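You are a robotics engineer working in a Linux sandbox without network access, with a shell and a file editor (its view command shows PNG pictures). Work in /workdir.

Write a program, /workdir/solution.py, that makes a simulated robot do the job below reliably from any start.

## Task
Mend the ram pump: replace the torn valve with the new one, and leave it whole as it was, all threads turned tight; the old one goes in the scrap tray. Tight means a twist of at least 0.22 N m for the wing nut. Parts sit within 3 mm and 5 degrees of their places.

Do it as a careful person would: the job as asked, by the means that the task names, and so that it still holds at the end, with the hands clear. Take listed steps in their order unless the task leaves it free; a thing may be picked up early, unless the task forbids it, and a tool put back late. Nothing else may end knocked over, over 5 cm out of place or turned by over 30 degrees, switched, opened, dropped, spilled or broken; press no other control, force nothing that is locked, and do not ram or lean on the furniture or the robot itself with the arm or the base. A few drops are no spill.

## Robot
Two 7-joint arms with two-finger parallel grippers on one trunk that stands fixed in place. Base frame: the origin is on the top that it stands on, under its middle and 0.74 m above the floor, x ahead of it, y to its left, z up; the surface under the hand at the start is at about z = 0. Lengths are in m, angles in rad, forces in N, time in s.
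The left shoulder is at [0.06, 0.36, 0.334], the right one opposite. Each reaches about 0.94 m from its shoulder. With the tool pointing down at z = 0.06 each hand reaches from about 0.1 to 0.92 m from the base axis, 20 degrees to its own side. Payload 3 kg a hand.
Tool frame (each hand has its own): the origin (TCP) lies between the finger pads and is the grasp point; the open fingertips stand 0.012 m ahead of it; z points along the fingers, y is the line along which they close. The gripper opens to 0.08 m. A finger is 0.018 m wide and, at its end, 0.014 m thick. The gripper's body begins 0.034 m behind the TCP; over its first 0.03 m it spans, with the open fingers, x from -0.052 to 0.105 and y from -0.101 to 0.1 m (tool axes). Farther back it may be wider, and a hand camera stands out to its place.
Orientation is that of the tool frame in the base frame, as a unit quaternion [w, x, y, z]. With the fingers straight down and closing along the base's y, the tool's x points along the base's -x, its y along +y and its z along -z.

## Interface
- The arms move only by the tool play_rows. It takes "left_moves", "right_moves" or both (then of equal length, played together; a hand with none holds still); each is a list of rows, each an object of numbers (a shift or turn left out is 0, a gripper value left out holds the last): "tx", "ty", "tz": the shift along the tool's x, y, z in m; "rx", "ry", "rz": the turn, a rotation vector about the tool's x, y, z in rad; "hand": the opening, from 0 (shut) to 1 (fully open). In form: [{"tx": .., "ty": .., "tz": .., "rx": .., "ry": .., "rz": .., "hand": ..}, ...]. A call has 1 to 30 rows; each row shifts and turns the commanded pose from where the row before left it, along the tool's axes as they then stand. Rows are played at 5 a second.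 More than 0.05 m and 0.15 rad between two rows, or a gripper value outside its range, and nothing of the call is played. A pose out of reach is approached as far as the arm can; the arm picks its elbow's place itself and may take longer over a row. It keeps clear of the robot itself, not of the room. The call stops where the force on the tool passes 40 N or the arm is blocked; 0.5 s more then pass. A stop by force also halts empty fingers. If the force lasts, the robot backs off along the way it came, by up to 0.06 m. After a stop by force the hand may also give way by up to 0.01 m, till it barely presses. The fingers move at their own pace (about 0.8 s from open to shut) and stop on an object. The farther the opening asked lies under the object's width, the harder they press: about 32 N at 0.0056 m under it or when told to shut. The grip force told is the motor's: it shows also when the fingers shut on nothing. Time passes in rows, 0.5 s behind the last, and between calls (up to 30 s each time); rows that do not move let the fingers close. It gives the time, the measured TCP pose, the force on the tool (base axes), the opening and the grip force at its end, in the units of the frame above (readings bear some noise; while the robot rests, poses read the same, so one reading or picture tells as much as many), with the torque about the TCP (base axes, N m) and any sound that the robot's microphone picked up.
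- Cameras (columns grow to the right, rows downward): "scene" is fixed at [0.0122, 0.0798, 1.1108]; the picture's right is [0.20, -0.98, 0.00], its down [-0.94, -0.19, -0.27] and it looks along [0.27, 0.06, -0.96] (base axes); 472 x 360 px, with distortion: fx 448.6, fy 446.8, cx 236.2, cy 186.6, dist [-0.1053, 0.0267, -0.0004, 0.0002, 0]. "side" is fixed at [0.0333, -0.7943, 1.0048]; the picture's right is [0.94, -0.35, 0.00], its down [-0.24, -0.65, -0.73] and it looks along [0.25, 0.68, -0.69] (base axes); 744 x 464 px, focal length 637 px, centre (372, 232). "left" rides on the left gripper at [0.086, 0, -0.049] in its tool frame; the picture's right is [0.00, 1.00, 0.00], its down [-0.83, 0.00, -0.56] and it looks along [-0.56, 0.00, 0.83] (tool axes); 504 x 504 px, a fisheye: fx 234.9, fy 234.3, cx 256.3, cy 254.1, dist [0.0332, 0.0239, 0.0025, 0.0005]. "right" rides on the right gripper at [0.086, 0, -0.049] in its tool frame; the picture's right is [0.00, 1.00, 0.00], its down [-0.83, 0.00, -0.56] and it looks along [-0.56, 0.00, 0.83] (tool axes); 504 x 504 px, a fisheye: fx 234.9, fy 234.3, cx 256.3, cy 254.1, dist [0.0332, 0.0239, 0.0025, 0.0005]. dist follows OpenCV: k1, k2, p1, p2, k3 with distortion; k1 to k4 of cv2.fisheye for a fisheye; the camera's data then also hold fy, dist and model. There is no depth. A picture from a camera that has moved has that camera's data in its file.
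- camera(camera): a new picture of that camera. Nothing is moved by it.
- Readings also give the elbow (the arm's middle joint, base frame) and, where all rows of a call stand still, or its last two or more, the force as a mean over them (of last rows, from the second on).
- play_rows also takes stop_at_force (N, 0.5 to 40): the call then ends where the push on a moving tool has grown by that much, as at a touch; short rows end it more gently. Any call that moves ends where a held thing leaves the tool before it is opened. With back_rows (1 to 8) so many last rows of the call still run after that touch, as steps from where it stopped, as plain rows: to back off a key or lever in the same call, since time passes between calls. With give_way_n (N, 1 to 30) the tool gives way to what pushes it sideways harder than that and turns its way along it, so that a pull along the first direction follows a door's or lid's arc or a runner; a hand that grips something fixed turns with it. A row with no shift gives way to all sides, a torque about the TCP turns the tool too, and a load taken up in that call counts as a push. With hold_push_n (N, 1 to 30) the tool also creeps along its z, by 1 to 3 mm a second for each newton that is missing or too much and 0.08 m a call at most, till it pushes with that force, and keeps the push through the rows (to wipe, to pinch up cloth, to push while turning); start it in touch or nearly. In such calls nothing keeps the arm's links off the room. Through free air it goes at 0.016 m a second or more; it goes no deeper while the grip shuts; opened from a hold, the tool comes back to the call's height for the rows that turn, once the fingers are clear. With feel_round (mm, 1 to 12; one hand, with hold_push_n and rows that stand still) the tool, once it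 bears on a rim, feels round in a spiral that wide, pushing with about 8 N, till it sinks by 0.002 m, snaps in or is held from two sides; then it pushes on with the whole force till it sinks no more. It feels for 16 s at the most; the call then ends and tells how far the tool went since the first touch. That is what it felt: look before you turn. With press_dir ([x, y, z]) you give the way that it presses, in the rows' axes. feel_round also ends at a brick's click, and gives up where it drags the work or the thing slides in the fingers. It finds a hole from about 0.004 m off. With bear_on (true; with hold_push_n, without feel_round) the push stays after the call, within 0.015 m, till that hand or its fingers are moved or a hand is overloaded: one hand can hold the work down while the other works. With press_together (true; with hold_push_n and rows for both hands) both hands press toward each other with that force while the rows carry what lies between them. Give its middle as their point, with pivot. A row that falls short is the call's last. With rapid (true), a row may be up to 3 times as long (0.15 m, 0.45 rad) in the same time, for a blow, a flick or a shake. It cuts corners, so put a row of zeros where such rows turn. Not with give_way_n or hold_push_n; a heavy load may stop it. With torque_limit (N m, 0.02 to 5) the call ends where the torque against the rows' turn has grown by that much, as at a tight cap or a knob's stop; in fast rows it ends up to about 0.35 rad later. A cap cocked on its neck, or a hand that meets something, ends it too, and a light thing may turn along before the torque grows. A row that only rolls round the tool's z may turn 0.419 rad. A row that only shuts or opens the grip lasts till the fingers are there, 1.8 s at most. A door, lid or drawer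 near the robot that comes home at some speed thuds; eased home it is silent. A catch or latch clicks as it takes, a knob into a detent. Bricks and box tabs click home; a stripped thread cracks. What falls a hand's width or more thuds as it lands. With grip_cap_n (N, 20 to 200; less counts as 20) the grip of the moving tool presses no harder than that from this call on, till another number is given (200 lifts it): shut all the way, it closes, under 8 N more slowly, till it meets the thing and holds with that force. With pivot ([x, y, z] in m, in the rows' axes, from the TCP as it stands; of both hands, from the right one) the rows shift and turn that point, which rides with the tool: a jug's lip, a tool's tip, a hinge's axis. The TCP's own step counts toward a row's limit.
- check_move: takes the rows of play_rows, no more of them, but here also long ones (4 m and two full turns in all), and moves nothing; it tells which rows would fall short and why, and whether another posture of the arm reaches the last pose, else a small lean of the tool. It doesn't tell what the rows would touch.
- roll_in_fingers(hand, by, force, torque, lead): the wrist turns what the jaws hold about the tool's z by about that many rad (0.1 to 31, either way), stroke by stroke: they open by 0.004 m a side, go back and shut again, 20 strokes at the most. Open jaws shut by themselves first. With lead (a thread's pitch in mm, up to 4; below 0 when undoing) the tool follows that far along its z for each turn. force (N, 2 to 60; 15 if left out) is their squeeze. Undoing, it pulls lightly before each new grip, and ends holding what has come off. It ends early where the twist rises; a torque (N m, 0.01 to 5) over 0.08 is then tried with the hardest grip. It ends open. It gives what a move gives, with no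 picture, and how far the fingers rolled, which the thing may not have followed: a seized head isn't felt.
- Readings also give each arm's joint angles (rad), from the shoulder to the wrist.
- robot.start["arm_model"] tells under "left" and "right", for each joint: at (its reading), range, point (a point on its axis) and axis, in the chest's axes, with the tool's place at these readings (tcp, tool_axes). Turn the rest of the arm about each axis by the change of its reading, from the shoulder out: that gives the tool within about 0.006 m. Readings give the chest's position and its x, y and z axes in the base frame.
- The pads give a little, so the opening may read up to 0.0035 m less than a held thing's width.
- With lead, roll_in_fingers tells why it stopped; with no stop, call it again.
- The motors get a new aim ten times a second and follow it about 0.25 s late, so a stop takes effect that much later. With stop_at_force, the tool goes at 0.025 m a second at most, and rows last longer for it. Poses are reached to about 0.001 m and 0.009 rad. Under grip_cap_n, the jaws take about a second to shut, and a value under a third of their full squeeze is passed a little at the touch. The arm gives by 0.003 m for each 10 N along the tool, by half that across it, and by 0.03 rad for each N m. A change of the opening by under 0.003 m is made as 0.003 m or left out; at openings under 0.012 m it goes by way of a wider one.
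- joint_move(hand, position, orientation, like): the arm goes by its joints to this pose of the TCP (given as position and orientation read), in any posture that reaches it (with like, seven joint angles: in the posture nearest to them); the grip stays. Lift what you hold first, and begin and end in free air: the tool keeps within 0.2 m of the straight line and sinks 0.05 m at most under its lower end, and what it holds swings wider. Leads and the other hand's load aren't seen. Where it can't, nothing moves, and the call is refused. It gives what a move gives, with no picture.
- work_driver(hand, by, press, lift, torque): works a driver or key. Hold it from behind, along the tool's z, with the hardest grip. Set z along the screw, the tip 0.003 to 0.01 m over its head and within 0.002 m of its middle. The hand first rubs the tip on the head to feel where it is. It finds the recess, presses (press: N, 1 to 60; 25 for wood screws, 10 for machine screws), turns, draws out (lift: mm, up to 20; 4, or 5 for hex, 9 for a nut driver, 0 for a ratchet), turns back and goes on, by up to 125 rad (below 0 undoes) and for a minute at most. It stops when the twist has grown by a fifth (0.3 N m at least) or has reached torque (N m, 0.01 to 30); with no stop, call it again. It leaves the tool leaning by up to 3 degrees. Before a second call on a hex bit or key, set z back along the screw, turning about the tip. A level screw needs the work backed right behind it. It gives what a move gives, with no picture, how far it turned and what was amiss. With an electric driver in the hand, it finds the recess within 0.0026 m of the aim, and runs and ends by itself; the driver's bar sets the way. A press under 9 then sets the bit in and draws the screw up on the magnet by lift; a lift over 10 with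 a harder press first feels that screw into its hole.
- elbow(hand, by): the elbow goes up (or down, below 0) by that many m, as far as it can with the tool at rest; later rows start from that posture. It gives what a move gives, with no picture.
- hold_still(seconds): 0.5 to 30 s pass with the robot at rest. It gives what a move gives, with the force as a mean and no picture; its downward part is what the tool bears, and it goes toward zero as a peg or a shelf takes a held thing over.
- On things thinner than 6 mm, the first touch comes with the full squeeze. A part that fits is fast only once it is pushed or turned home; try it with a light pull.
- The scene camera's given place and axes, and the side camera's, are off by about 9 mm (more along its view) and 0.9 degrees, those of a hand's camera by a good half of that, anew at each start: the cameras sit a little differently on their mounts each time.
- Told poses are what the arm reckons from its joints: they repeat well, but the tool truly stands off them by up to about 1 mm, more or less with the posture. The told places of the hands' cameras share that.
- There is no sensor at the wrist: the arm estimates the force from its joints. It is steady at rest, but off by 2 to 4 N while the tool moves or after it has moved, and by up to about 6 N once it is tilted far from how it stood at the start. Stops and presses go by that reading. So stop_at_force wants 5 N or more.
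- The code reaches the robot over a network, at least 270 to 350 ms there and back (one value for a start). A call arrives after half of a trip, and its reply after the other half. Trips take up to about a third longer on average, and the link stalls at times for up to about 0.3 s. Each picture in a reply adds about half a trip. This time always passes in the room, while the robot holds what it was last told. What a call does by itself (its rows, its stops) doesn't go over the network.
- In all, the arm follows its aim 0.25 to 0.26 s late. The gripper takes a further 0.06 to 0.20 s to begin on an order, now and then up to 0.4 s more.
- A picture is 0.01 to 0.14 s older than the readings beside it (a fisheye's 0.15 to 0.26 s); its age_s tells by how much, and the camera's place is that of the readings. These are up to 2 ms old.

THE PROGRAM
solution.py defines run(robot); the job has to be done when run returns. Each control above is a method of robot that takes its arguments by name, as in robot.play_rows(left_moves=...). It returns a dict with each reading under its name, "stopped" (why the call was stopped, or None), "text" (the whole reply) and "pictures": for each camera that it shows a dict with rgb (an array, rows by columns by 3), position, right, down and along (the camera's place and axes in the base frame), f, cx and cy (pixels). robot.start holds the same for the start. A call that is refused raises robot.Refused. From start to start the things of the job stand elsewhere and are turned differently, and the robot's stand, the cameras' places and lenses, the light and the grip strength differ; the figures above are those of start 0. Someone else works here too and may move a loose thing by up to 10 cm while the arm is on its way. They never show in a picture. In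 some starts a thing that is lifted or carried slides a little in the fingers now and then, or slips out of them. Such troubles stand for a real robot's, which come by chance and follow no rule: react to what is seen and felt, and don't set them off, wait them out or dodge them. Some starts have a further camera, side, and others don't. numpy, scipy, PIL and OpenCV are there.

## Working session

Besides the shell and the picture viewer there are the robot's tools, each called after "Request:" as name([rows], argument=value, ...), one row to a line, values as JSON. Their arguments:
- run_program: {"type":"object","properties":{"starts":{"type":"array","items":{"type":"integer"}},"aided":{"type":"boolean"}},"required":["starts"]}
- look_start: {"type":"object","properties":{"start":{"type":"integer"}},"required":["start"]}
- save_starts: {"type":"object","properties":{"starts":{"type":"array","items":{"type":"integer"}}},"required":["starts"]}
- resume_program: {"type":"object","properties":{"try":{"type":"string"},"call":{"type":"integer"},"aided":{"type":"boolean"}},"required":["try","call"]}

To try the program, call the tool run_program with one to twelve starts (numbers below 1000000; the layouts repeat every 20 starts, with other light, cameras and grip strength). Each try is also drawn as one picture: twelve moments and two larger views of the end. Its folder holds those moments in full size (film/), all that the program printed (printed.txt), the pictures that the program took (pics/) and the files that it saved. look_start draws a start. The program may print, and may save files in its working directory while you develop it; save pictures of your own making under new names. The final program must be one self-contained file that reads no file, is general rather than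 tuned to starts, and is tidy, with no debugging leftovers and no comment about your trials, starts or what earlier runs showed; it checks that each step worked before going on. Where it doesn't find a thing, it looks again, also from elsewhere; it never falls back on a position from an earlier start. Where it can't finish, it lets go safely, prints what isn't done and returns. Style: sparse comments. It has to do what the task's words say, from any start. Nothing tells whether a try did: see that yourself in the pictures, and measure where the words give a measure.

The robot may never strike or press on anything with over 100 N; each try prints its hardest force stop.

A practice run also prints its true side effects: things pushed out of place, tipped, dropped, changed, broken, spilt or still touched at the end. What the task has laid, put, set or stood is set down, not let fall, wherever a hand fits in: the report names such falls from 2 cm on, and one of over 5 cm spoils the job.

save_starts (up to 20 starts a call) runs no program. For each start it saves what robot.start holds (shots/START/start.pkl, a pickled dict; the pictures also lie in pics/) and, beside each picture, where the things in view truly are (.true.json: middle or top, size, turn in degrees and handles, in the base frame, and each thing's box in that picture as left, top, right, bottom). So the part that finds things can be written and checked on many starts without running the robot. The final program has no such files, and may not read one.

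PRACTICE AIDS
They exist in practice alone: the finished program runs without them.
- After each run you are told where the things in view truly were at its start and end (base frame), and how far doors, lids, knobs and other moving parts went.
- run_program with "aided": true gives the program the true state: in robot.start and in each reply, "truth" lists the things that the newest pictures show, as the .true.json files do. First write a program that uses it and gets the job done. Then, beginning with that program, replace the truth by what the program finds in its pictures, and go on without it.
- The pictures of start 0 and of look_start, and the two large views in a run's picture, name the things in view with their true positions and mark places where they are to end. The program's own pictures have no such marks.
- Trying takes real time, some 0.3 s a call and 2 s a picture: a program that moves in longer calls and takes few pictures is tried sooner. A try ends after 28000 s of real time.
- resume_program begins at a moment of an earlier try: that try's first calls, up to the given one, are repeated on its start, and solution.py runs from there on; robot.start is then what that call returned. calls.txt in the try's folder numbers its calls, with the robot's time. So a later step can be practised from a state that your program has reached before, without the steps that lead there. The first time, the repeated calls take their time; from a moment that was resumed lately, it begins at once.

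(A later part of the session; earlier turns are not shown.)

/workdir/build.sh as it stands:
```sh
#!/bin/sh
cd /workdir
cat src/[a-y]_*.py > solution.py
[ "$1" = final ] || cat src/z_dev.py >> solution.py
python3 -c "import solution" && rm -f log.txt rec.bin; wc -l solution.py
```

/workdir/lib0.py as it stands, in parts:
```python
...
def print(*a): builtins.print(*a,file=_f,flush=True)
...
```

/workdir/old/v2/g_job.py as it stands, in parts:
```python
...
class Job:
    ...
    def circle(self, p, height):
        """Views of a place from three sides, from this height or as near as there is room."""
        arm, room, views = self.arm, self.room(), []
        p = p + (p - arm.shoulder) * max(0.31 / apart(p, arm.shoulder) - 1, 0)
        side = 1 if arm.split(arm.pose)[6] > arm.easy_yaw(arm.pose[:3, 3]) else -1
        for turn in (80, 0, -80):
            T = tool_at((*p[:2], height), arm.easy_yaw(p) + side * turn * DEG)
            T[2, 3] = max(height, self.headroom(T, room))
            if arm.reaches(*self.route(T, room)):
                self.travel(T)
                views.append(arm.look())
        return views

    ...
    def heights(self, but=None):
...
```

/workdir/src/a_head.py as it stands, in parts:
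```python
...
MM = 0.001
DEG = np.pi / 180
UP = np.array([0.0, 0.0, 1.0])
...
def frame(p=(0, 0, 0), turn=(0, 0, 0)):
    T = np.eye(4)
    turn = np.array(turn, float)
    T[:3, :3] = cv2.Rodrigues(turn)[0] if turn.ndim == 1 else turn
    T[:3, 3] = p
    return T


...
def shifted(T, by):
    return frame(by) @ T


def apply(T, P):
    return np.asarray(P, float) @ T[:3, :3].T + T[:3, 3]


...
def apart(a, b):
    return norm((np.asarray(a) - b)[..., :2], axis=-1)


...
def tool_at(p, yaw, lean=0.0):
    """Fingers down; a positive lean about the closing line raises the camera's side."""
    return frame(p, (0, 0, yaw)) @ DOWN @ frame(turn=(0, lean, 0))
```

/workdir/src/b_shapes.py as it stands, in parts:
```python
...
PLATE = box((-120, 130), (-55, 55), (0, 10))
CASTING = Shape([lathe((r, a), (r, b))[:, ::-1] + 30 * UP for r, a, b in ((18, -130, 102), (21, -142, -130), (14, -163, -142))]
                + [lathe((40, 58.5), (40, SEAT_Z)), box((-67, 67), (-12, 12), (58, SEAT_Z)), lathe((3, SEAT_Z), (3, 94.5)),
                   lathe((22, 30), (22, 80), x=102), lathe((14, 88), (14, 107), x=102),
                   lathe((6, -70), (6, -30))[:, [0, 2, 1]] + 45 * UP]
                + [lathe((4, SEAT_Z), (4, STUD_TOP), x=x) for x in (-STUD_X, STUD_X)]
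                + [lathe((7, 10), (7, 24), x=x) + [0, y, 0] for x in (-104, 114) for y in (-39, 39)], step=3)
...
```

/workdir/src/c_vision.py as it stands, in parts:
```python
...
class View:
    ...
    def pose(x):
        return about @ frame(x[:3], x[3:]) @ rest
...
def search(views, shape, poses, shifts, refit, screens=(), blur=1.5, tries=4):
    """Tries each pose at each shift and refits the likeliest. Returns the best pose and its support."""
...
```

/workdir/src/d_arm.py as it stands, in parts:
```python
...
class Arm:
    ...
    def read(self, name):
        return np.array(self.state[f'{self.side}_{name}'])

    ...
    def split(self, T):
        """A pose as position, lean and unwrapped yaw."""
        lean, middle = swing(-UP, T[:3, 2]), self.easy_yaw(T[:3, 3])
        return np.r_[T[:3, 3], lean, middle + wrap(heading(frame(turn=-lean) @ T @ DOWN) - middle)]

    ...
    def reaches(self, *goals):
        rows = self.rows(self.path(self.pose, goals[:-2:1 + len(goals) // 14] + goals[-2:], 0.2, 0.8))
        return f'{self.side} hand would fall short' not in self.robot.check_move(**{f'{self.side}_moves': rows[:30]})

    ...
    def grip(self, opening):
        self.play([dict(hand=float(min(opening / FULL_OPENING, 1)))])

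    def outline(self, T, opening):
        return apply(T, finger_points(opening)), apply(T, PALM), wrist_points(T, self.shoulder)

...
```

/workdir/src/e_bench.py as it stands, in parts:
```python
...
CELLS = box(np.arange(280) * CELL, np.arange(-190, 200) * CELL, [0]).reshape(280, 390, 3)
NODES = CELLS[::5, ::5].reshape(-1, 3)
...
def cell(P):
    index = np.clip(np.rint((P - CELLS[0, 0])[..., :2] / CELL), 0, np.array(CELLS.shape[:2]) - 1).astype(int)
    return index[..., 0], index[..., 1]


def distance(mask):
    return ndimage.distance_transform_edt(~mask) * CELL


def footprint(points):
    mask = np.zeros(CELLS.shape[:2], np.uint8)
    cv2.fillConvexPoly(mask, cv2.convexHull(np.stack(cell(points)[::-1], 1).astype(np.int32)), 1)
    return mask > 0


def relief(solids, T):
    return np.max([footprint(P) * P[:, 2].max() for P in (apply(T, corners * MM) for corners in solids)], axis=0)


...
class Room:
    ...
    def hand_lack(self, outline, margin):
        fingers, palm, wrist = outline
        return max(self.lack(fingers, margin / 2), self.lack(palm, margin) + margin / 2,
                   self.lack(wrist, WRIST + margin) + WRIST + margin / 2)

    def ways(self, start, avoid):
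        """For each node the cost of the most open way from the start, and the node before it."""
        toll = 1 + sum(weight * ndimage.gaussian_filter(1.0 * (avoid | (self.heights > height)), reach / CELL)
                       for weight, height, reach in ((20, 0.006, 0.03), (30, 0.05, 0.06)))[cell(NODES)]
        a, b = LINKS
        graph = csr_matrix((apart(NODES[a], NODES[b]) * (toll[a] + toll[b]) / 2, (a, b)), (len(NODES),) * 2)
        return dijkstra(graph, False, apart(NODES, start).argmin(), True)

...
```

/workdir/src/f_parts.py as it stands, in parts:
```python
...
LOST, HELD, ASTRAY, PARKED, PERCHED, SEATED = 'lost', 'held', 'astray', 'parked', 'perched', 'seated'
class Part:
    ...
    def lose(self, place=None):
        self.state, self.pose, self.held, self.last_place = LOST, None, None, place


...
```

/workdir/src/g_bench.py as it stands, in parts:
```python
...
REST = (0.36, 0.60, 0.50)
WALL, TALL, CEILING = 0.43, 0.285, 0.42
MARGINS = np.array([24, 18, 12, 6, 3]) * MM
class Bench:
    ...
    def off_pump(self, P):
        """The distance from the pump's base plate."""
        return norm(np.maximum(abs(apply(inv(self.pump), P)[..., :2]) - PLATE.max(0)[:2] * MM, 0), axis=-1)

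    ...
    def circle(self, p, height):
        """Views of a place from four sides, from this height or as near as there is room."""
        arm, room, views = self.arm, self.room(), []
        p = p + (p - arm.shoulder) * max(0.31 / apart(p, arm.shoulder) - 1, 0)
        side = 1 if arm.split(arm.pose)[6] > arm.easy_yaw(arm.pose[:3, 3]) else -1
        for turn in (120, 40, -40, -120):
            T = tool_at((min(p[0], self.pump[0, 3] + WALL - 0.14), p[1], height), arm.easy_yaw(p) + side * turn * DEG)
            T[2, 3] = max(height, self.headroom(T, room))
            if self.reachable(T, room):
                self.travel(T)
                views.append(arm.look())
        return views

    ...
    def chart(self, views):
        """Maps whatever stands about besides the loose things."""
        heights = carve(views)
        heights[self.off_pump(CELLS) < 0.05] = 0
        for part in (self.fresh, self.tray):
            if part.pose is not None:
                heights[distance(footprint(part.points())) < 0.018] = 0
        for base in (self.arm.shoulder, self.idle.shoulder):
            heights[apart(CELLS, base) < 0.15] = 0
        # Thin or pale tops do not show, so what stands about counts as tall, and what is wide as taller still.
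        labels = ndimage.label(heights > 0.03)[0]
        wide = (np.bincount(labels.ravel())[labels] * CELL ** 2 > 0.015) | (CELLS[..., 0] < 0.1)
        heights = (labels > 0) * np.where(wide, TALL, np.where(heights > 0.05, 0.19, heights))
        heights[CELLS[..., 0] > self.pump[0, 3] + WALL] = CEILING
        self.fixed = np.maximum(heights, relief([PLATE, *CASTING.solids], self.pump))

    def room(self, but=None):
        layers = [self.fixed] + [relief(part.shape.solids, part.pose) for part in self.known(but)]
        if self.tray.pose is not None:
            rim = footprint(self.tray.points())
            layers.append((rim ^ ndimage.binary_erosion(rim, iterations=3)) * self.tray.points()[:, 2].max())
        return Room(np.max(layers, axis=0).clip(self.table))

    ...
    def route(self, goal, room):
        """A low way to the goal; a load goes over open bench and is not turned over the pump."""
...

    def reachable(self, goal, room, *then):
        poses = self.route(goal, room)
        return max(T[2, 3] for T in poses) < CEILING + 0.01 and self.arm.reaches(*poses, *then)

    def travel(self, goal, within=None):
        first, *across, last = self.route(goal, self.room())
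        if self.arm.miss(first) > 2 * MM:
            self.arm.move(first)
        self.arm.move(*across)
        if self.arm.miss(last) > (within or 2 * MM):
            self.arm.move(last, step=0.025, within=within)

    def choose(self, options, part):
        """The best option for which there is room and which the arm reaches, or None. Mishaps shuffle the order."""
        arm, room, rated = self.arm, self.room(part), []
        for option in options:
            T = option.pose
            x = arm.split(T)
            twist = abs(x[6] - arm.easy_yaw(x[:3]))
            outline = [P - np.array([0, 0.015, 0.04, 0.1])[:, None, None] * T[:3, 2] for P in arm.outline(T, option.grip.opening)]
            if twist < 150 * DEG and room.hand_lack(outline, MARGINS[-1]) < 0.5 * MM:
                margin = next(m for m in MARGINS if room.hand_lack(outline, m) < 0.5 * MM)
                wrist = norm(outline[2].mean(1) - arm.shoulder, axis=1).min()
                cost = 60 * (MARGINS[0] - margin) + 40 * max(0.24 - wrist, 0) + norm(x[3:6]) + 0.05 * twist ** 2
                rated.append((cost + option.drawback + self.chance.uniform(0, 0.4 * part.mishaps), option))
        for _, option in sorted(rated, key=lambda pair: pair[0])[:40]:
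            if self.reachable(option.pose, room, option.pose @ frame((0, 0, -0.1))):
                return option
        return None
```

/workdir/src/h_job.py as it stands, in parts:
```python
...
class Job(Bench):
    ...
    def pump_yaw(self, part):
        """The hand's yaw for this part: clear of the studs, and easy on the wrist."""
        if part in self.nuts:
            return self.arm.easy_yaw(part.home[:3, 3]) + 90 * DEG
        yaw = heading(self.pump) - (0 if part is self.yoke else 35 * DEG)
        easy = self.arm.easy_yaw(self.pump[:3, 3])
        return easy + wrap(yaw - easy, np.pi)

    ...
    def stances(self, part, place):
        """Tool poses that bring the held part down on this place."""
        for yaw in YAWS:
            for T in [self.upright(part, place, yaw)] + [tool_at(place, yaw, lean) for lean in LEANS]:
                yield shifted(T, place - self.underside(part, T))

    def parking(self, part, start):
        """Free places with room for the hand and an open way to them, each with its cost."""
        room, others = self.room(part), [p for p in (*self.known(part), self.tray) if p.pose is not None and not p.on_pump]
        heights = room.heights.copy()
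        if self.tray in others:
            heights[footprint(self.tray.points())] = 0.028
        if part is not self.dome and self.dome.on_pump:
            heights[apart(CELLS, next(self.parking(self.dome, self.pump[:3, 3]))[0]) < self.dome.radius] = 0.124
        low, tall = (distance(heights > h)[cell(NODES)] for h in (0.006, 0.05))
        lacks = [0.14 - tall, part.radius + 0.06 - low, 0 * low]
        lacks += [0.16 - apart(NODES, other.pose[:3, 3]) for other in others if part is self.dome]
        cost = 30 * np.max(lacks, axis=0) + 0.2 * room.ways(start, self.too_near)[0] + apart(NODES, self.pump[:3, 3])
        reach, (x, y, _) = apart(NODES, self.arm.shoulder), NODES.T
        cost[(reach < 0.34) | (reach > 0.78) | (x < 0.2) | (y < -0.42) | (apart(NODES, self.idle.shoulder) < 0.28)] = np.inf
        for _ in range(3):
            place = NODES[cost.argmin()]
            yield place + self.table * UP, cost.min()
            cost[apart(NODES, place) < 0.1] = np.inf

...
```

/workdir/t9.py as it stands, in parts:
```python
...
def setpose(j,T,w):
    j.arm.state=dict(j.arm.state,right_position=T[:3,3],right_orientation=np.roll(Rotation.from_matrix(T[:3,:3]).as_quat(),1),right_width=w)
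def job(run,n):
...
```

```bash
                              for T in self.stances(part, place)], part)
        if option is None:
            raise Trouble(f'there is no place for the {part.name}')
        self.travel(shifted(option.pose, 0.03 * UP))
        self.set_down(part, option.pose)
        self.confirm(part, [self.arm.look()])
        part.state, part.mishaps = PARKED, 0

    def discard(self, part):
        tray = self.tray
        if tray.state == LOST:
            self.hunt(tray)
        option = self.choose([Option(T, part.grip, 4 * abs(x)) for x in (0, -0.025, 0.025)
                              for T in self.stances(part, apply(tray.pose, (x, 0, 0.004)))], part)
        if option is None:
            raise Trouble('there is no room for the hand at the scrap tray')
        hold = inv(tray.pose) @ option.pose
        for height in (0.07, 0.04):
            self.travel(shifted(tray.pose @ hold, height * UP))
            self.confirm(tray, [self.arm.look()])
        self.set_down(part, tray.pose @ hold)
        place = part.pose[:3, 3]
        part.pose = self.locate(part, [self.arm.look(), *self.circle(place, 0.12)], place)
        if part.pose is None or (abs(apply(inv(tray.pose), foot(part.points()))) > [0.055, 0.04, 0.01]).any():
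            part.lose(place)
            raise Trouble(f'the {part.name} is not in the tray')
        self.scrapped = True

    def lower_home(self, part):
        """Brings the held part onto its pin, ring or studs, as far down as it slides."""
        arm = self.arm
        place = part.home[:3, 3] + (7.5 * MM * UP if part in self.nuts else 0)

        def goal(height):
            return self.upright(part, place + height * UP, self.pump_yaw(part))

        def short():
            return arm.pose[2, 3] - goal(0)[2, 3]
        self.travel(goal(part.lead + 0.012), within=0.5 * MM)
        self.check_hold(part)
        if not part.straight:
            raise Trouble(f'the {part.name} has slid in the fingers')
        arm.move(goal(part.lead + 0.003), within=0.25 * MM)
        touched = arm.touch(goal(-0.006), 7, 1.5 * MM)
        if short() > 1.5 * MM:
            arm.play([{}] * 5, hold_push_n=8, feel_round=3)
        self.check_hold(part)
        if not touched or short() > (1.8 if part in self.nuts else 2.5) * MM:
            raise Trouble(f'the {part.name} did not go home')

    def fit(self, part):
        if not part.straight:
            return self.park(part)
        self.lower_home(part)
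        if part in self.nuts:
            return self.screw(part)
        self.let_go(part, PERCHED)
        self.arm.rise(0.04, step=0.02)
        self.seen_in_place(part, [self.arm.look()])

    def seen_in_place(self, part, views):
        part.pose = part.home
        self.confirm(part, views)
        if apart(part.pose[:3, 3], part.home[:3, 3]) > 2.5 * MM:
            part.lose()
            raise Trouble(f'the {part.name} is off its place')
        part.pose, part.state, part.mishaps = part.home, SEATED, 0

    # ---- the wing nuts

    def see_nut(self, nut, spread=15):
        """Measures the height and turn of a nut on its stud."""
        view = self.arm.look()
        poses = [nut.pose @ spin(a * DEG) for a in np.arange(-spread, spread + 1, 5)]
        T, support = search([view], NUT, poses, grid(0.5, 0, 0, 2),
                            lambda T: refine([view], NUT, T, (0.1, 0.1, 1, 0, 0, 4)), blur=1, tries=2)
        if support < SURE:
            nut.lose()
            raise Trouble('a wing nut is not on its stud')
        nut.pose = frame((*nut.home[:2, 3], T[2, 3]), heading(T) * UP)
        return T[2, 3] - nut.home[2, 3]

    def roll(self, angle, pace=0.4):
        n = int(abs(angle) / pace) + 1
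        return [dict(rz=float(-angle / n))] * n

    def face_nut(self, nut, way, across):
        """Turns the open hand to a yaw from which it can turn the nut this way; returns how far it can."""
        arm = self.arm
        easy = arm.easy_yaw(nut.home[:3, 3])
        yaw = easy - way * 65 * DEG + wrap(heading(nut.pose) + across - easy + way * 65 * DEG, np.pi)
        if abs(yaw - arm.split(arm.pose)[6]) > 8 * DEG:
            arm.must(self.roll(yaw - arm.split(arm.pose)[6]))
        arm.move(tool_at(nut.pose[:3, 3] + nut.grip.height * UP, yaw), within=0.8 * MM)
        return easy + way * 90 * DEG - yaw

    def stroke(self, nut, way):
        turn = self.face_nut(nut, way, 90 * DEG)
        self.close_on(nut)
        self.turn_held(nut, turn)

    def turn_held(self, nut, turn, press=0.0):
        rise = turn / (2 * np.pi) * PITCH
        self.arm.must([dict(tz=float(press - rise / 2))] + self.roll(turn))
        nut.pose = shifted(nut.pose @ spin(turn), rise * UP)

    def is_free(self):
        z = self.arm.pose[2, 3]
        self.arm.must([dict(tz=-3 * MM)])
        return self.arm.pose[2, 3] - z > 1.6 * MM

    def wrench(self, nut, way, turn=None):
        """Turns the nut with the fingers against its wings; tells whether it came up tight."""
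        arm = self.arm
        room = self.face_nut(nut, way, 0)
        start, slack = arm.split(arm.pose)[6], way * 47 * DEG
        arm.grip(0.025)
        arm.must(self.roll(0.7 * slack))
        rest = 0.3 * slack + (room if turn is None else turn)
        tight = arm.play(self.roll(rest, 0.11), torque_limit=TIGHT if way < 0 else 1.2)
        turned = arm.split(arm.pose)[6] - start - slack
        twist = arm.read('moment')[2]
        arm.must(self.roll(-0.4 * slack))
        twist -= arm.read('moment')[2]
        arm.grip(nut.grip.opening)
        nut.pose = shifted(nut.pose @ spin(turned), turned / (2 * np.pi) * PITCH * UP)
        return bool(tight) and twist > 0.7 * TIGHT

    def reach_nut(self, nut):
        arm, nut.grip = self.arm, nut.grips[0]
        arm.grip(nut.grip.opening)
        easy = arm.easy_yaw(nut.home[:3, 3])
        self.travel(tool_at(nut.home[:3, 3] + 0.06 * UP, easy + wrap(heading(nut.pose) + 90 * DEG - easy, np.pi)))
        height = self.see_nut(nut, 90)
        arm.move(tool_at(nut.pose[:3, 3] + nut.grip.height * UP, arm.split(arm.pose)[6]), step=0.015)
        return height

    def unscrew(self, nut):
        nut.state, self.tight = PERCHED, False
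        if self.reach_nut(nut) < 1 * MM:
            self.wrench(nut, 1, 60 * DEG)
        for _ in range(24):
            self.face_nut(nut, 1, 90 * DEG)
            height = self.see_nut(nut)
            self.stroke(nut, 1)
            held = inv(self.arm.pose) @ nut.pose
            if height > 4.5 * MM and self.is_free():
                nut.pose = self.arm.pose @ held
                return
            self.arm.grip(nut.grip.opening)
        raise Trouble('a wing nut does not come off')

    def screw(self, nut):
        nut.pose = self.arm.pose @ nut.held
        self.turn_held(nut, -np.pi, 0.5 * MM)
        if self.is_free():
            raise Trouble('a wing nut did not take the thread')
        nut.held, nut.state = None, PERCHED
        for _ in range(24):
            self.arm.grip(nut.grip.opening)
            self.face_nut(nut, -1, 90 * DEG)
            if self.see_nut(nut) < 1 * MM:
                nut.state = SEATED
                return
            self.stroke(nut, -1)
        raise Trouble('a wing nut does not run down')

    def tighten(self):
        """Turns the nuts by turns, so that the yoke stays level, until both stand tight."""
        tight = []
        for nut in self.nuts * 6:
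            self.reach_nut(nut)
            tight.append(self.wrench(nut, -1))
            self.face_nut(nut, -1, 90 * DEG)
            if self.see_nut(nut) > 2 * MM:
                nut.state = PERCHED
                raise Trouble('a wing nut has jammed')
            if tight[-2:] == [True, True]:
                self.tight = True
                return
        raise Trouble('the wing nuts do not come tight')

    # ---- the whole of it

    def due(self):
        """The part to be dealt with next and what to do with it; whatever belongs above it is parked first."""
        part = next((part for part in self.parts[1:] if part.state != SEATED), None) if self.scrapped else self.torn
        if part is not None and part not in self.nuts:
            for above in self.parts[:max(1, self.parts.index(part)):-1]:
                if above.state != PARKED:
                    return above, self.park
        return part, self.discard if part is self.torn else self.fit

    def advance(self):
        """Takes the next step; tells whether the job is done."""
        part, deliver = self.due()
        lost = [other for other in self.parts if other.state == LOST]
        if self.load:
            (deliver if self.load is part else self.park)(self.load)
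        elif lost:
            self.hunt(lost[0])
            if lost[0] is self.yoke and self.dome.on_pump and not self.yoke.on_pump and not self.seen_on_pump(self.dome):
                self.dome.lose()
        elif part:
            (self.take_off if part.on_pump else self.pick_up)(part)
        elif not self.tight:
            self.tighten()
        else:
            views = self.circle(self.pump[:3, 3], 0.27)
            self.seen_in_place(self.dome, views)
            self.seen_in_place(self.yoke, views)
            return True
        return False

    def recover(self):
        """After a mishap: keeps a part that is still in the hand, else backs away to look at things anew."""
        arm, part = self.arm, self.load or self.due()[0]
        if part is not None:
            part.mishaps += 1
            if part.state == HELD and self.holding(part) and not arm.touch(shifted(arm.pose, 0.03 * UP), 15):
                return self.check_hold(part)
            if part.state != LOST:
                part.lose(foot(part.points()) if part.state in (ASTRAY, PARKED) else None)
        arm.grip(max(arm.width, part.grip.opening if part and part.grip else 0.056))
        arm.back_off(0.04)

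    def mend(self):
        self.take_stock()
        step, mishaps = self.advance, 0
        for _ in range(300):
            try:
                if step():
                    return
                step = self.advance
            except Trouble as trouble:
                print('Trying again:', trouble)
                step, mishaps = self.recover, mishaps + 1
                if mishaps > 60:
                    break
        raise Stuck('too much keeps going wrong')

    def give_up(self):
        try:
            if self.load:
                self.park(self.load)
            self.arm.rise(0.1, step=0.04)
        except (Trouble, Stuck) as trouble:
            print('While letting go:', trouble)
        if not self.scrapped:
            print('Not done: the torn valve is not in the scrap tray')
        for part in self.parts[1:]:
            if part.state != SEATED:
                print(f'Not done: the {part.name} is {part.state}, not in its place')
        if not self.tight:
            print('Not done: the wing nuts are not tightened')


def run(robot):
    job = Job(robot)
    try:
        job.mend()
        print('The pump is mended.')
    except (Trouble, Stuck) as trouble:
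        print('Giving up:', trouble)
        job.give_up()
E
python3 - <<'E'
s=open('/workdir/src/z_dev.py').read()
def sub(a,b):
    global s; assert a in s,a; s=s.replace(a,b,1)
sub("parts=[(q.name, q.pose, q.held, q.on_pump) for q in j.parts]","parts=[(q.name, q.pose, q.held, q.state) for q in j.parts]")
a=s.index("            _pk.dump(dict(step=");b=s.index("        if enter: _log('>'")
s=s[:a]+"            pass\n"+s[b:]
s=s.replace("        if enter and _S['depth'] == 0:\n            pass\n","")
sub("for _n in ('take_off', 'pick_up', 'fit', 'discard', 'recover', 'screw', 'tighten')","for _n in ('take_off', 'pick_up', 'fit', 'discard', 'recover', 'screw', 'tighten', 'drag')")
sub("'%s pump=%s %s' % (_p(p.pose), p.on_pump,","'%s %s %s' % (_p(p.pose), p.state,")
sub("lambda j, p, r: '%s' % (j.arm.split(r) * np.r_[1e3, 1e3, 1e3, [1 / DEG] * 4]))","lambda j, p, r: r and '%s open %.0f db %.1f' % (j.arm.split(r.pose) * np.r_[1e3, 1e3, 1e3, [1 / DEG] * 4], r.grip.opening * 1e3, r.drawback))")
sub("(_h(p.held), r[0], r[1], _h(r[2]), 'ok'","(_h(p.held), _S['m'], _S['q'], _h(inv(j.arm.pose) @ _S['T']), 'ok'")
sub("lambda j, p, r: '%s w%.1f g%.0f F%s' % (_h(p.held), j.arm.width","lambda j, p, r: 'w%.1f g%.0f F%s' % (j.arm.width")
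sub("_wrap('locate', lambda j, p, r: '%s q%.2f' % (_p(r), _S['q']))","_wrap('locate', lambda j, p, r: '%s q%.2f at %s %s' % (r is not None, _S['q'], _p(_S['T']), _true(p, _S['T'])))")
a=s.index("_search = search");b=s.index("_run = run")
s=s[:a]+'''_search, _match = search, match
def search(*a, **k):
    m = _S.get('m'); r = _search(*a, **k); _S['T'], _S['q'] = r; _S['m'] = m; return r
def match(*a, **k):
    r = _match(*a, **k); _S['m'] = r[0]; return r
_init, _advance, _stock, _travel = Job.__init__, Job.advance, Job.take_stock, Job.travel
_KEYS = ('pose', 'home', 'held', 'last_hold', 'last_place', 'state', 'straight', 'mishaps')
def _new(self, robot):
    _init(self, robot); _S['job'] = self
    _S['rng'] = np.random.default_rng([_CFG.get('seed', 0), int(robot.start['pictures']['scene']['rgb'].sum())] if 'state' not in _CFG else _CFG.get('seed', 0))
def _adv(self):
    _S['step'] += 1
    if _S['step'] > _CFG.get('last', 999): raise _Stop()
    if _S['step'] == 1 and 'state' not in _CFG: _pk.dump(self.first_views, open('first.pkl', 'wb')) if False else None
    _pk.dump(dict(pump=self.pump, fixed=self.fixed.astype(np.float16), table=self.table, mount=self.arm.mount, offsets=self.arm.offsets, scrapped=self.scrapped, tight=self.tight,
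                  parts=[{k: getattr(q, k) for k in _KEYS} | {'grip': q.grip and tuple(q.grip)} for q in self.parts + [self.tray]]), open('state_%d.pkl' % _S['n'], 'wb'))
    return _advance(self)
def _st(self):
    if 'state' not in _CFG: return _stock(self)
    d = _pk.load(open(_CFG['state'], 'rb')); _S['n'] = int(_CFG['state'].split('_')[-1][:-4])
    self.pump, self.fixed, self.table, self.arm.offsets, self.scrapped, self.tight = d['pump'], d['fixed'].astype(float), d['table'], d['offsets'], d['scrapped'], d['tight']; self.arm.mount[:] = d['mount']
    for q, s in zip(self.parts + [self.tray], d['parts']):
        for k in _KEYS: setattr(q, k, s[k])
        q.grip = s['grip'] and (q.grips[0] if s['grip'] == tuple(q.grips[0]) else Grip(*s['grip']))
    import glob
    base = _CFG.get('base', _os.path.dirname(_CFG['state'])); f = open(base + '/rec.bin', 'rb'); self.first_views = []
    for name in sorted(p for p in glob.glob(base + '/pics/*_right.png') if '/000' not in p)[:4]:
        r = _pk.load(f); self.first_views.append(View(dict(r['cam'], rgb=cv2.imread(name)[..., ::-1].copy()), r['width'], self.arm.mount))
    if 'then' in _CFG: exec(open(_CFG['then']).read(), dict(globals(), self=self))
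def _tv(self, goal, within=None):
    part = self.load
    if part and apart(self.arm.pose[:3, 3], goal[:3, 3]) > 0.12 and (self.off_pump(self.arm.pose[:3, 3]) == 0 or self.off_pump(goal[:3, 3]) == 0):
        key = (self.parts.index(part), self.scrapped)
        if key not in _S.setdefault('dropped', set()) and part.name in _CFG.get('which', part.name) and _S['rng'].random() < _CFG.get('drop', 0):
            poses = self.route(goal, self.room()); poses = self.arm.path(self.arm.pose, poses, 0.02)[1:]
            ok = [k for k, T in enumerate(poses) if _CFG.get('near', [0, 1])[0] <= apart(T[:3, 3], self.pump[:3, 3]) <= _CFG.get('near', [0, 1])[1]] or [len(poses) // 2]
            k = ok[_S['rng'].integers(len(ok))]; rows = self.arm.rows([self.arm.pose] + poses[:k + 3]); rows[max(k - 2, 0)]['hand'] = min(1, (self.arm.width + 0.012) / 0.08)
            _S['dropped'].add(key); self.arm.must(rows); self.arm.grip(0.012 if part.soft else 0); _S['trouble'] -= 1
            _log('INJECTED drop', part.name, _p(poses[k])); raise Trouble('injected')
        _S['dropped'].add(key)
    _travel(self, goal, within)
Job.__init__, Job.advance, Job.take_stock, Job.travel = _new, _adv, _st, _tv
'''+s[b:]
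s=s.replace("    if _S['step'] == 1 and 'state' not in _CFG: _pk.dump(self.first_views, open('first.pkl', 'wb')) if False else None\n","")
open('/workdir/src/z_dev.py','w').write(s)
E
./build.sh
cat > t9.py <<'E'
from dev import *
np.set_printoptions(precision=0,suppress=True,linewidth=220)
class Fake:
    def __init__(s,n): s.start=pickle.load(open(f'shots/{n}/start.pkl','rb'))
    def check_move(s,**k): assert len(k['right_moves'])<=30; return {}
def setpose(j,T,w):
    j.arm.state=dict(j.arm.state,right_position=T[:3,3],right_orientation=np.roll(Rotation.from_matrix(T[:3,:3]).as_quat(),1),right_width=w)
def job(run,n):
    R=recs(run); k=[i for i,r in enumerate(R) if 'take_stock' not in r[0]['stack']][0]; m=R[k][0]['mount']; V=[view_of(r,m) for r in R[:k]]
    j=Job(Fake(n)); p=R[k][0]['pump']; sc=[match(V[:9],CASTING,T,[(PUMP,T)],blur=1)[0] for T in (p,p@spin(np.pi))]
    p=(p,p@spin(np.pi))[int(np.argmax(sc))]; print(run,np.round(np.array(sc)*100),round(heading(p)/DEG),end=' ')
    j.find_pump=lambda:(setattr(j,'pump',p),V[:9])[1]
    def hunt(part,views):
        part.pose=R[k][0]['tray'] if part is j.tray else R[k][0]['parts'][5][1]; part.state=ASTRAY
        import itertools as it
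        print('rank',[i for i,q in enumerate(it.islice(j.leads(part,views),2)) if apart(q,part.pose[:3,3])<.02] if 0 else '',end='')
        return V[9:] if part is j.tray else []
    j.hunt=hunt; j.take_stock(); return j
if __name__=='__main__':
  ims=[]
  for n in (1,2,3,4,6,9,10,11):
    j=job('019_start%d'%n,n); ways=[]; t0=time.time()
    for part in (*j.nuts[::-1],j.yoke,j.dome,j.torn):
        part.grip=part.grips[0]; T=tool_at(apply(part.pose,part.grip.height*UP),j.pump_yaw(part)); part.held=inv(T)@part.pose; part.state=HELD
        setpose(j,shifted(T,(part.lead+.012+(.0075 if part in j.nuts else 0))*UP),part.grip.span)
        if part is j.torn: opts=[Option(T,part.grip,4*abs(x)) for x in (0,-.025,.025) for T in j.stances(part,apply(j.tray.pose,(x,0,.004)))]
        else: opts=[Option(T,part.grip,6*tilt(T@part.held)+c) for pl,c in j.parking(part,T[:3,3]) for T in j.stances(part,pl)]
        g=j.choose(opts,part).pose; r=j.route(shifted(g,.03*UP),j.room()); ways.append(np.array([T[:3,3] for T in r]))
        print(round(norm(j.arm.split(g)[3:6])/DEG),'z%d'%(ways[-1][:,2].max()*1e3),end=', ')
        part.pose=g@part.held;part.held=None;part.state=PARKED
    o=j.choose([*j.holds(j.fresh),*j.pinches(j.fresh)],j.fresh); print('fresh',o and round(o.drawback,1),'%.0fs'%(time.time()-t0))
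    im=cv2.applyColorMap((np.clip(j.room().heights/.3,0,1)**.5*255).astype(np.uint8),cv2.COLORMAP_TURBO)
    for w in ways: cv2.polylines(im,[np.stack(cell(w)[::-1],1).astype(np.int32)],False,(255,255,255))
    ims.append(im[::-1,::-1])
  tile(ims,4)
E
python3 t9.py
```

```text
1514 solution.py
019_start1 [13. 34.] -90 rank rank 0 z229, 0 z229, 0 z228, 0 z198, 0 z187, fresh 0 3s
019_start2 [13. 34.] -90 rank rank 0 z269, 0 z269, 0 z269, 0 z307, 0 z187, fresh 0 3s
019_start3 [12. 33.] -90 rank rank 0 z269, 15 z269, 15 z269, 0 z248, 0 z248, fresh 2 3s
019_start4 [14. 34.] -90 rank rank 0 z229, 0 z229, 0 z228, 0 z198, 30 z190, fresh 2 3s
019_start6 [12. 33.] -90 rank rank 0 z229, 0 z229, 0 z228, 0 z198, 0 z187, fresh 0 3s
019_start9 [14. 34.] -90 rank rank 0 z269, 0 z229, 0 z228, 0 z199, 30 z190, fresh 2 3s
019_start10 [13. 33.] -90 rank rank 0 z269, 0 z269, 15 z228, 0 z199, 15 z187, fresh 2 2s
019_start11 [12. 33.] -90 rank rank 0 z269, 0 z229, 0 z228, 0 z198, 24 z195, fresh 2 2s
```

View /workdir/m0.png

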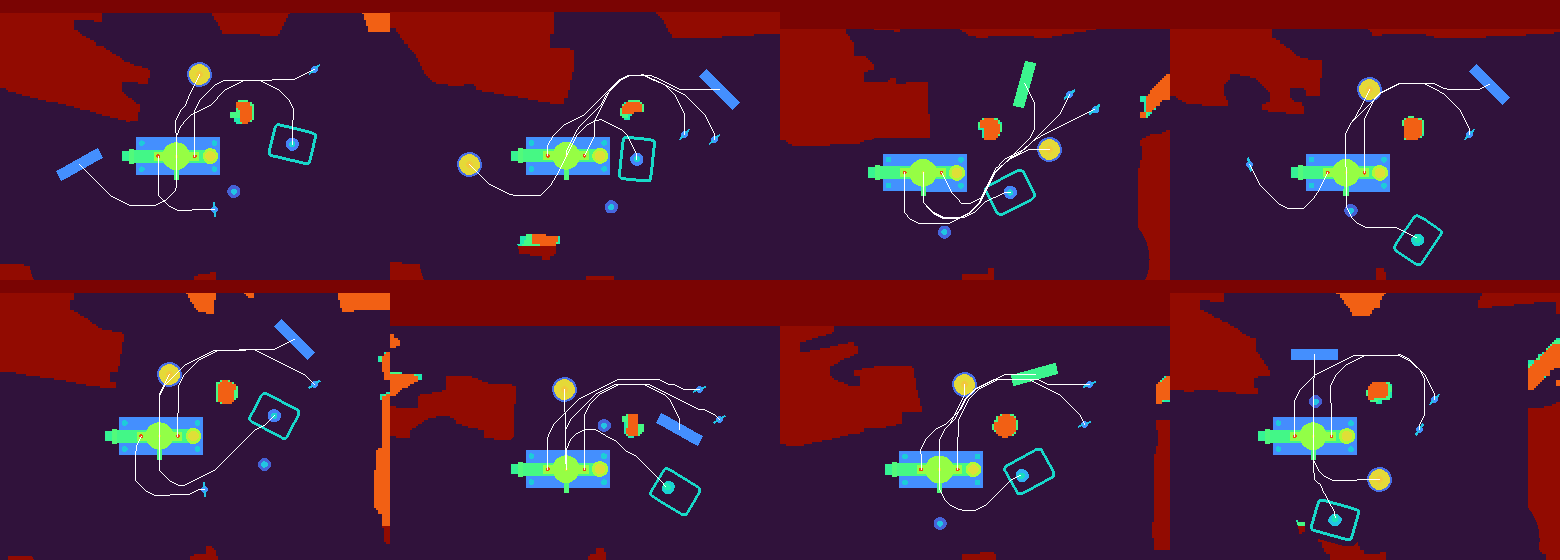

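```bash
cd /workdir && cat > t13.py <<'E'
from t9 import *
j=job('019_start3',3); part=j.yoke
for q in j.nuts: q.lose()
part.grip=part.grips[0]; T=tool_at(apply(part.pose,part.grip.height*UP),j.pump_yaw(part)); part.held=inv(T)@part.pose; part.state=HELD
setpose(j,shifted(T,(part.lead+.012)*UP),part.grip.span); room=j.room(part)
for pl,c in j.parking(part,T[:3,3]):
    print(pl*1e3,c)
    for T in list(j.stances(part,pl))[::8][::4]:
        o=j.arm.outline(T,.05); print(j.arm.split(T)[6]//DEG,[round(room.hand_lack(o,m)*1e3,1) for m in MARGINS],round(max(P[2,3] for P in j.route(T,room)),2))
    break
E
python3 t13.py
```

```text
019_start3 [12. 33.] -90 rank rank [ 570. -165.    0.] 1.0614637224923973
0.0 [np.float64(33.5), np.float64(30.5), np.float64(27.5), np.float64(24.5), np.float64(23.0)] 0.27
59.0 [np.float64(33.5), np.float64(30.5), np.float64(27.5), np.float64(24.5), np.float64(23.0)] 0.27
119.0 [np.float64(33.5), np.float64(30.5), np.float64(27.5), np.float64(24.5), np.float64(23.0)] 0.27
179.0 [np.float64(33.5), np.float64(30.5), np.float64(27.5), np.float64(24.5), np.float64(23.0)] 0.27
239.0 [np.float64(33.5), np.float64(30.5), np.float64(27.5), np.float64(24.5), np.float64(23.0)] 0.27
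-60.0 [np.float64(33.5), np.float64(30.5), np.float64(27.5), np.float64(24.5), np.float64(23.0)] 0.27
```

```bash
cd /workdir && cat > ed.py <<'E'
def sub(f,a,b,n=1):
    f='/workdir/src/'+f; s=open(f).read(); assert a in s,(f,a); open(f,'w').write(s.replace(a,b,n))
def between(f,a,b,new):
    f='/workdir/src/'+f; s=open(f).read(); i=s.index(a); j=s.index(b,i) if b else len(s); open(f,'w').write(s[:i]+new+s[j:])
E
python3 - <<'E'
from ed import *
between('g_bench.py',"        heights[self.off_pump(CELLS) < 0.05] = 0","    def room(",'''        wall = CELLS[..., 0] - self.pump[0, 3] - WALL
        heights[(self.off_pump(CELLS) < 0.05) | (wall > -0.08) | (CELLS[..., 1] < -0.5)] = 0
        for part in (self.fresh, self.tray):
            if part.pose is not None:
                heights[distance(footprint(part.points())) < 0.018] = 0
        for base in (self.arm.shoulder, self.idle.shoulder):
            heights[apart(CELLS, base) < 0.15] = 0
        layers = [(wall > 0) * CEILING, relief([PLATE, *CASTING.solids], self.pump)]
        labels, count = ndimage.label(heights > 0.04)
        # Thin or pale tops do not show, so what stands about counts as tall, and what is wide as taller still.
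        for points in (CELLS[labels == k + 1] for k in range(count)):
            (x, y), radius = cv2.minEnclosingCircle(points[:, :2].astype(np.float32))
            layers.append(footprint(points) * TALL if radius > 0.06 else (apart(CELLS, (x, y, 0)) < radius) * 0.19)
        self.fixed = np.max(layers, axis=0)

''')
between('h_job.py',"        low, tall = (distance(","        lacks += [0.16",'''        reach, (x, y, _) = apart(NODES, self.arm.shoulder), NODES.T
        wrist = NODES + (self.arm.shoulder - NODES) * 0.088 / (reach[:, None] + MM)
        lacks = [want - distance(heights > height)[cell(P)] for want, height, P in
                 ((part.radius + 0.05, 0.006, NODES), (0.13, 0.04, NODES), (0.14, 0.14, wrist))] + [0 * reach]
''')
sub('h_job.py',"        reach, (x, y, _) = apart(NODES, self.arm.shoulder), NODES.T\n        cost[(reach","        cost[(reach")
sub('h_job.py',"(x < 0.2)","(x < 0.18)")
E
python3 t9.py; ./build.sh; echo '{"troubles":8}' > cfg.json
```

```text
019_start1 [13. 34.] -90 rank rank 0 z269, 0 z229, 0 z228, 0 z198, 0 z187, fresh 0 3s
019_start2 [13. 34.] -90 rank rank 0 z269, 0 z269, 0 z269, 0 z307, 0 z187, fresh 0 3s
019_start3 [12. 33.] -90 rank rank 0 z269, 0 z269, 0 z269, 0 z248, 0 z248, fresh 2 3s
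019_start4 [14. 34.] -90 rank rank 0 z269, 0 z229, 0 z228, 0 z198, 30 z190, fresh 2 3s
019_start6 [12. 33.] -90 rank rank 0 z229, 0 z229, 0 z228, 0 z198, 0 z187, fresh 0 3s
019_start9 [14. 34.] -90 rank rank 0 z269, 0 z229, 0 z228, 0 z199, 30 z191, fresh 2 3s
019_start10 [13. 33.] -90 rank rank 0 z269, 0 z269, 0 z404, 0 z199, 15 z187, fresh 2 3s
019_start11 [12. 33.] -90 rank rank 0 z229, 0 z229, 0 z228, 0 z198, 24 z197, fresh 2 3s
1517 solution.py
```

View /workdir/m0.png

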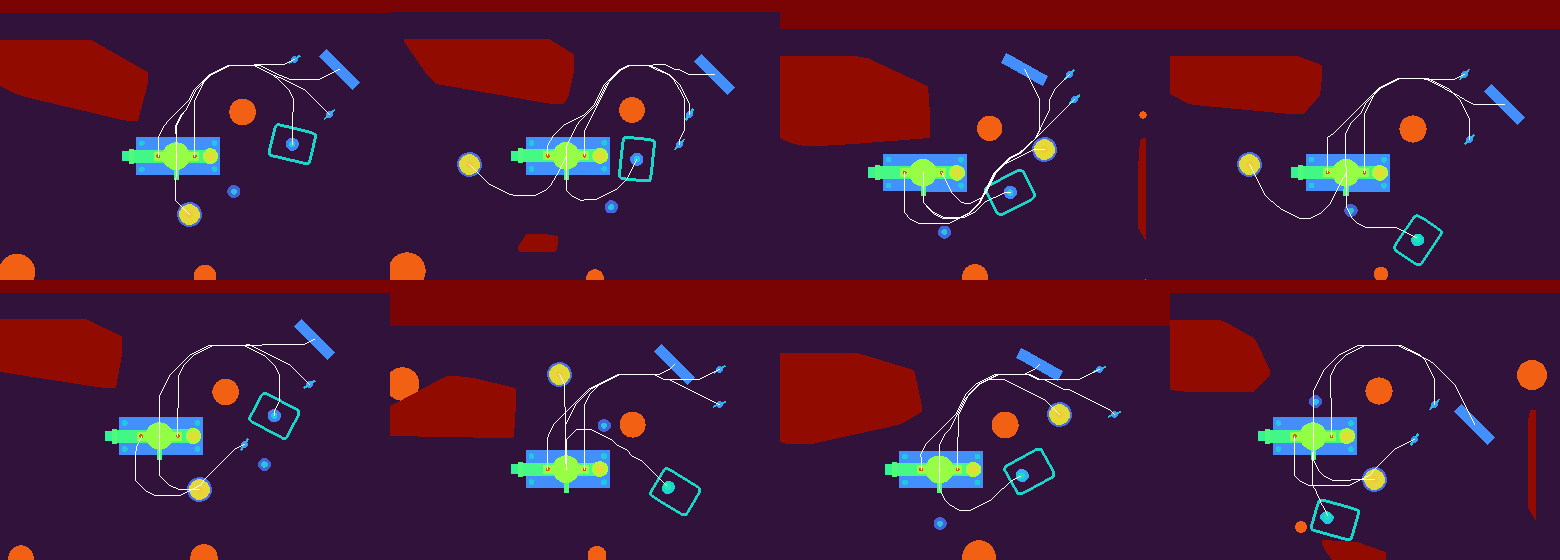

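```bash
cd /workdir && python3 - <<'E'
from ed import *
sub('g_bench.py',"            layers.append(footprint(points) * TALL if radius > 0.06 else (apart(CELLS, (x, y, 0)) < radius) * 0.19)",
"""            height = CEILING if x < 0.08 else TALL if radius > 0.06 else 0.19
            layers.append(height * (footprint(points) if radius > 0.06 else apart(CELLS, (x, y, 0)) < radius))""")
between('h_job.py',"        lacks = [want - distance","        for _ in range(3):\n            place = NODES",'''        lacks = [want - distance(heights > height)[cell(P)] for want, height, P in
                 ((part.radius + 0.035, 0.006, NODES), (0.09, 0.04, NODES), (0.135, 0.14, wrist))]
        lack = np.max(lacks + [0.13 - apart(NODES, other.pose[:3, 3]) for other in others if part is self.dome], axis=0)
        cost = 40 * lack.clip(0) + 6 * (lack + 0.04).clip(0) + 0.3 * room.ways(start, self.too_near)[0] + self.off_pump(NODES)
        cost[(reach < 0.33) | (reach > 0.78) | (x < 0.17) | (y < -0.42) | (apart(NODES, self.idle.shoulder) < 0.23)] = np.inf
''')
E
python3 t9.py; ./build.sh
```

```text
019_start1 [13. 34.] -90 rank rank 0 z229, 0 z229, 0 z228, 0 z213, 0 z187, fresh 0 3s
019_start2 [13. 34.] -90 rank rank 0 z269, 0 z269, 0 z269, 0 z307, 0 z187, fresh 0 3s
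019_start3 [12. 33.] -90 rank rank 0 z283, 0 z269, 0 z283, 0 z283, 0 z283, fresh 2 3s
019_start4 [14. 34.] -90 rank rank 0 z269, 0 z229, 0 z228, 0 z198, 30 z271, fresh 2 3s
019_start6 [12. 33.] -90 rank rank 0 z283, 0 z229, 0 z228, 0 z283, 0 z187, fresh 0 3s
019_start9 [14. 34.] -90 rank rank 0 z269, 0 z229, 0 z228, 0 z199, 30 z189, fresh 2 3s
019_start10 [13. 33.] -90 rank rank 0 z269, 0 z269, 0 z228, 0 z199, 15 z401, fresh 2 2s
019_start11 [12. 33.] -90 rank rank 0 z283, 0 z229, 0 z228, 0 z283, 24 z262, fresh 2 2s
1518 solution.py
```

View /workdir/m0.png

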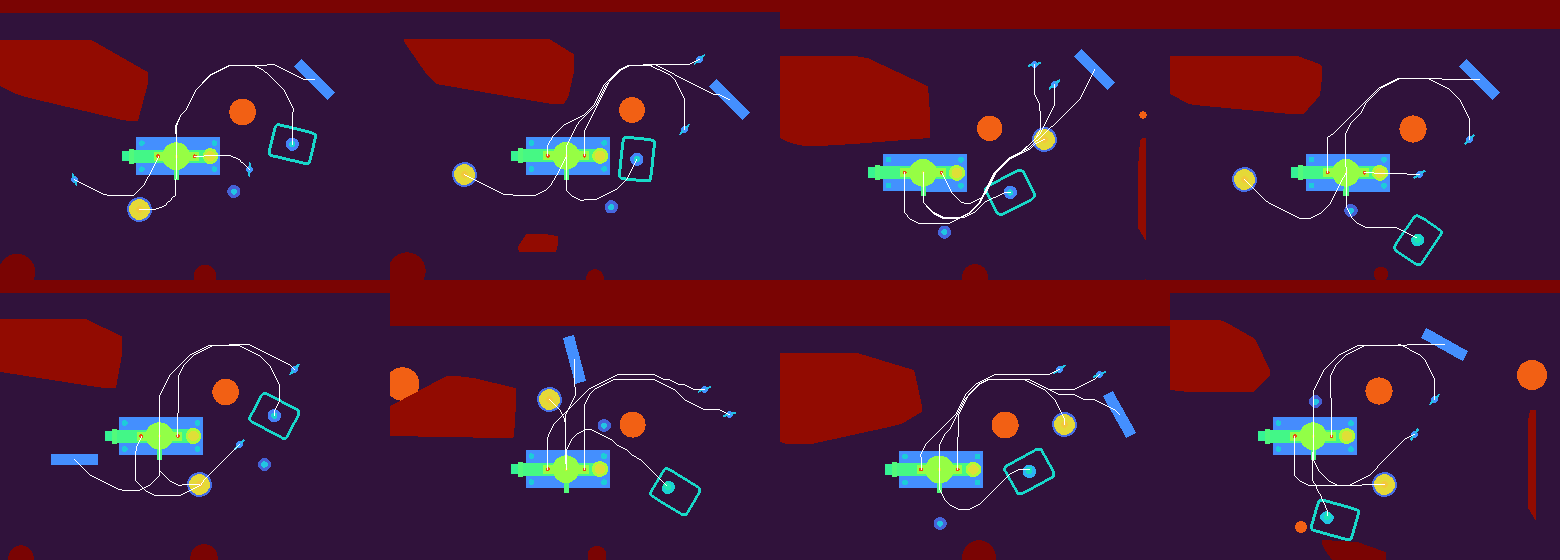

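```bash
cd /workdir && python3 - <<'E'
from ed import *
sub('g_bench.py',"height = CEILING if x < 0.08 else TALL if radius > 0.06 else 0.19","height = TALL if radius > 0.06 or x < 0.08 else 0.19")
sub('g_bench.py',"(wall > 0) * CEILING","(wall > 0) * TALL")
sub('g_bench.py',"WALL, TALL, CEILING = 0.43, 0.285, 0.42","WALL, TALL = 0.43, 0.285")
sub('g_bench.py',"        side = 1 if arm.split","        p[0] = np.clip(p[0], 0.18, self.pump[0, 3] + WALL - 0.14)\n        side = 1 if arm.split")
sub('g_bench.py',"tool_at((min(p[0], self.pump[0, 3] + WALL - 0.14), p[1], height)","tool_at((*p[:2], height)")
between('g_bench.py',"    def reachable(","    def travel(","")
sub('g_bench.py',"if self.reachable(T, room):","if arm.reaches(*self.route(T, room)):")
sub('g_bench.py',"if self.reachable(option.pose, room, option.pose @ frame((0, 0, -0.1))):","if arm.reaches(*self.route(option.pose, room), option.pose @ frame((0, 0, -0.1))):")
E
./build.sh; cat > sm.py <<'E'
import sys,glob,re
run=sys.argv[1]; pat=sys.argv[2] if len(sys.argv)>2 else r'!!|INJECTED|END|STOPPED|Error|hunt .*(astray|perched|seated)'
for d in sorted(glob.glob(f'runs/{run}_start*'),key=lambda d:int(d.split('start')[1])):
    L=open(d+'/log.txt').read().split('\n'); print('==',d.split('_')[1],open(d+'/printed.txt').read().strip().split('\n')[-1][:100])
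    for l in L:
        if re.search(pat,l) and 'injected' not in l and not (re.search('hunt (\(|None)',l) and int(l.split()[0])<75 and len(sys.argv)<3):
            l=re.sub(r'stopped in row \d+ \(right hand\): |; the commanded pose is now the measured one|a move was stopped: |\(the readings are from.*?\|','',l); print(re.sub(' +',' ',l)[:170])
E
```

```text
1515 solution.py
```

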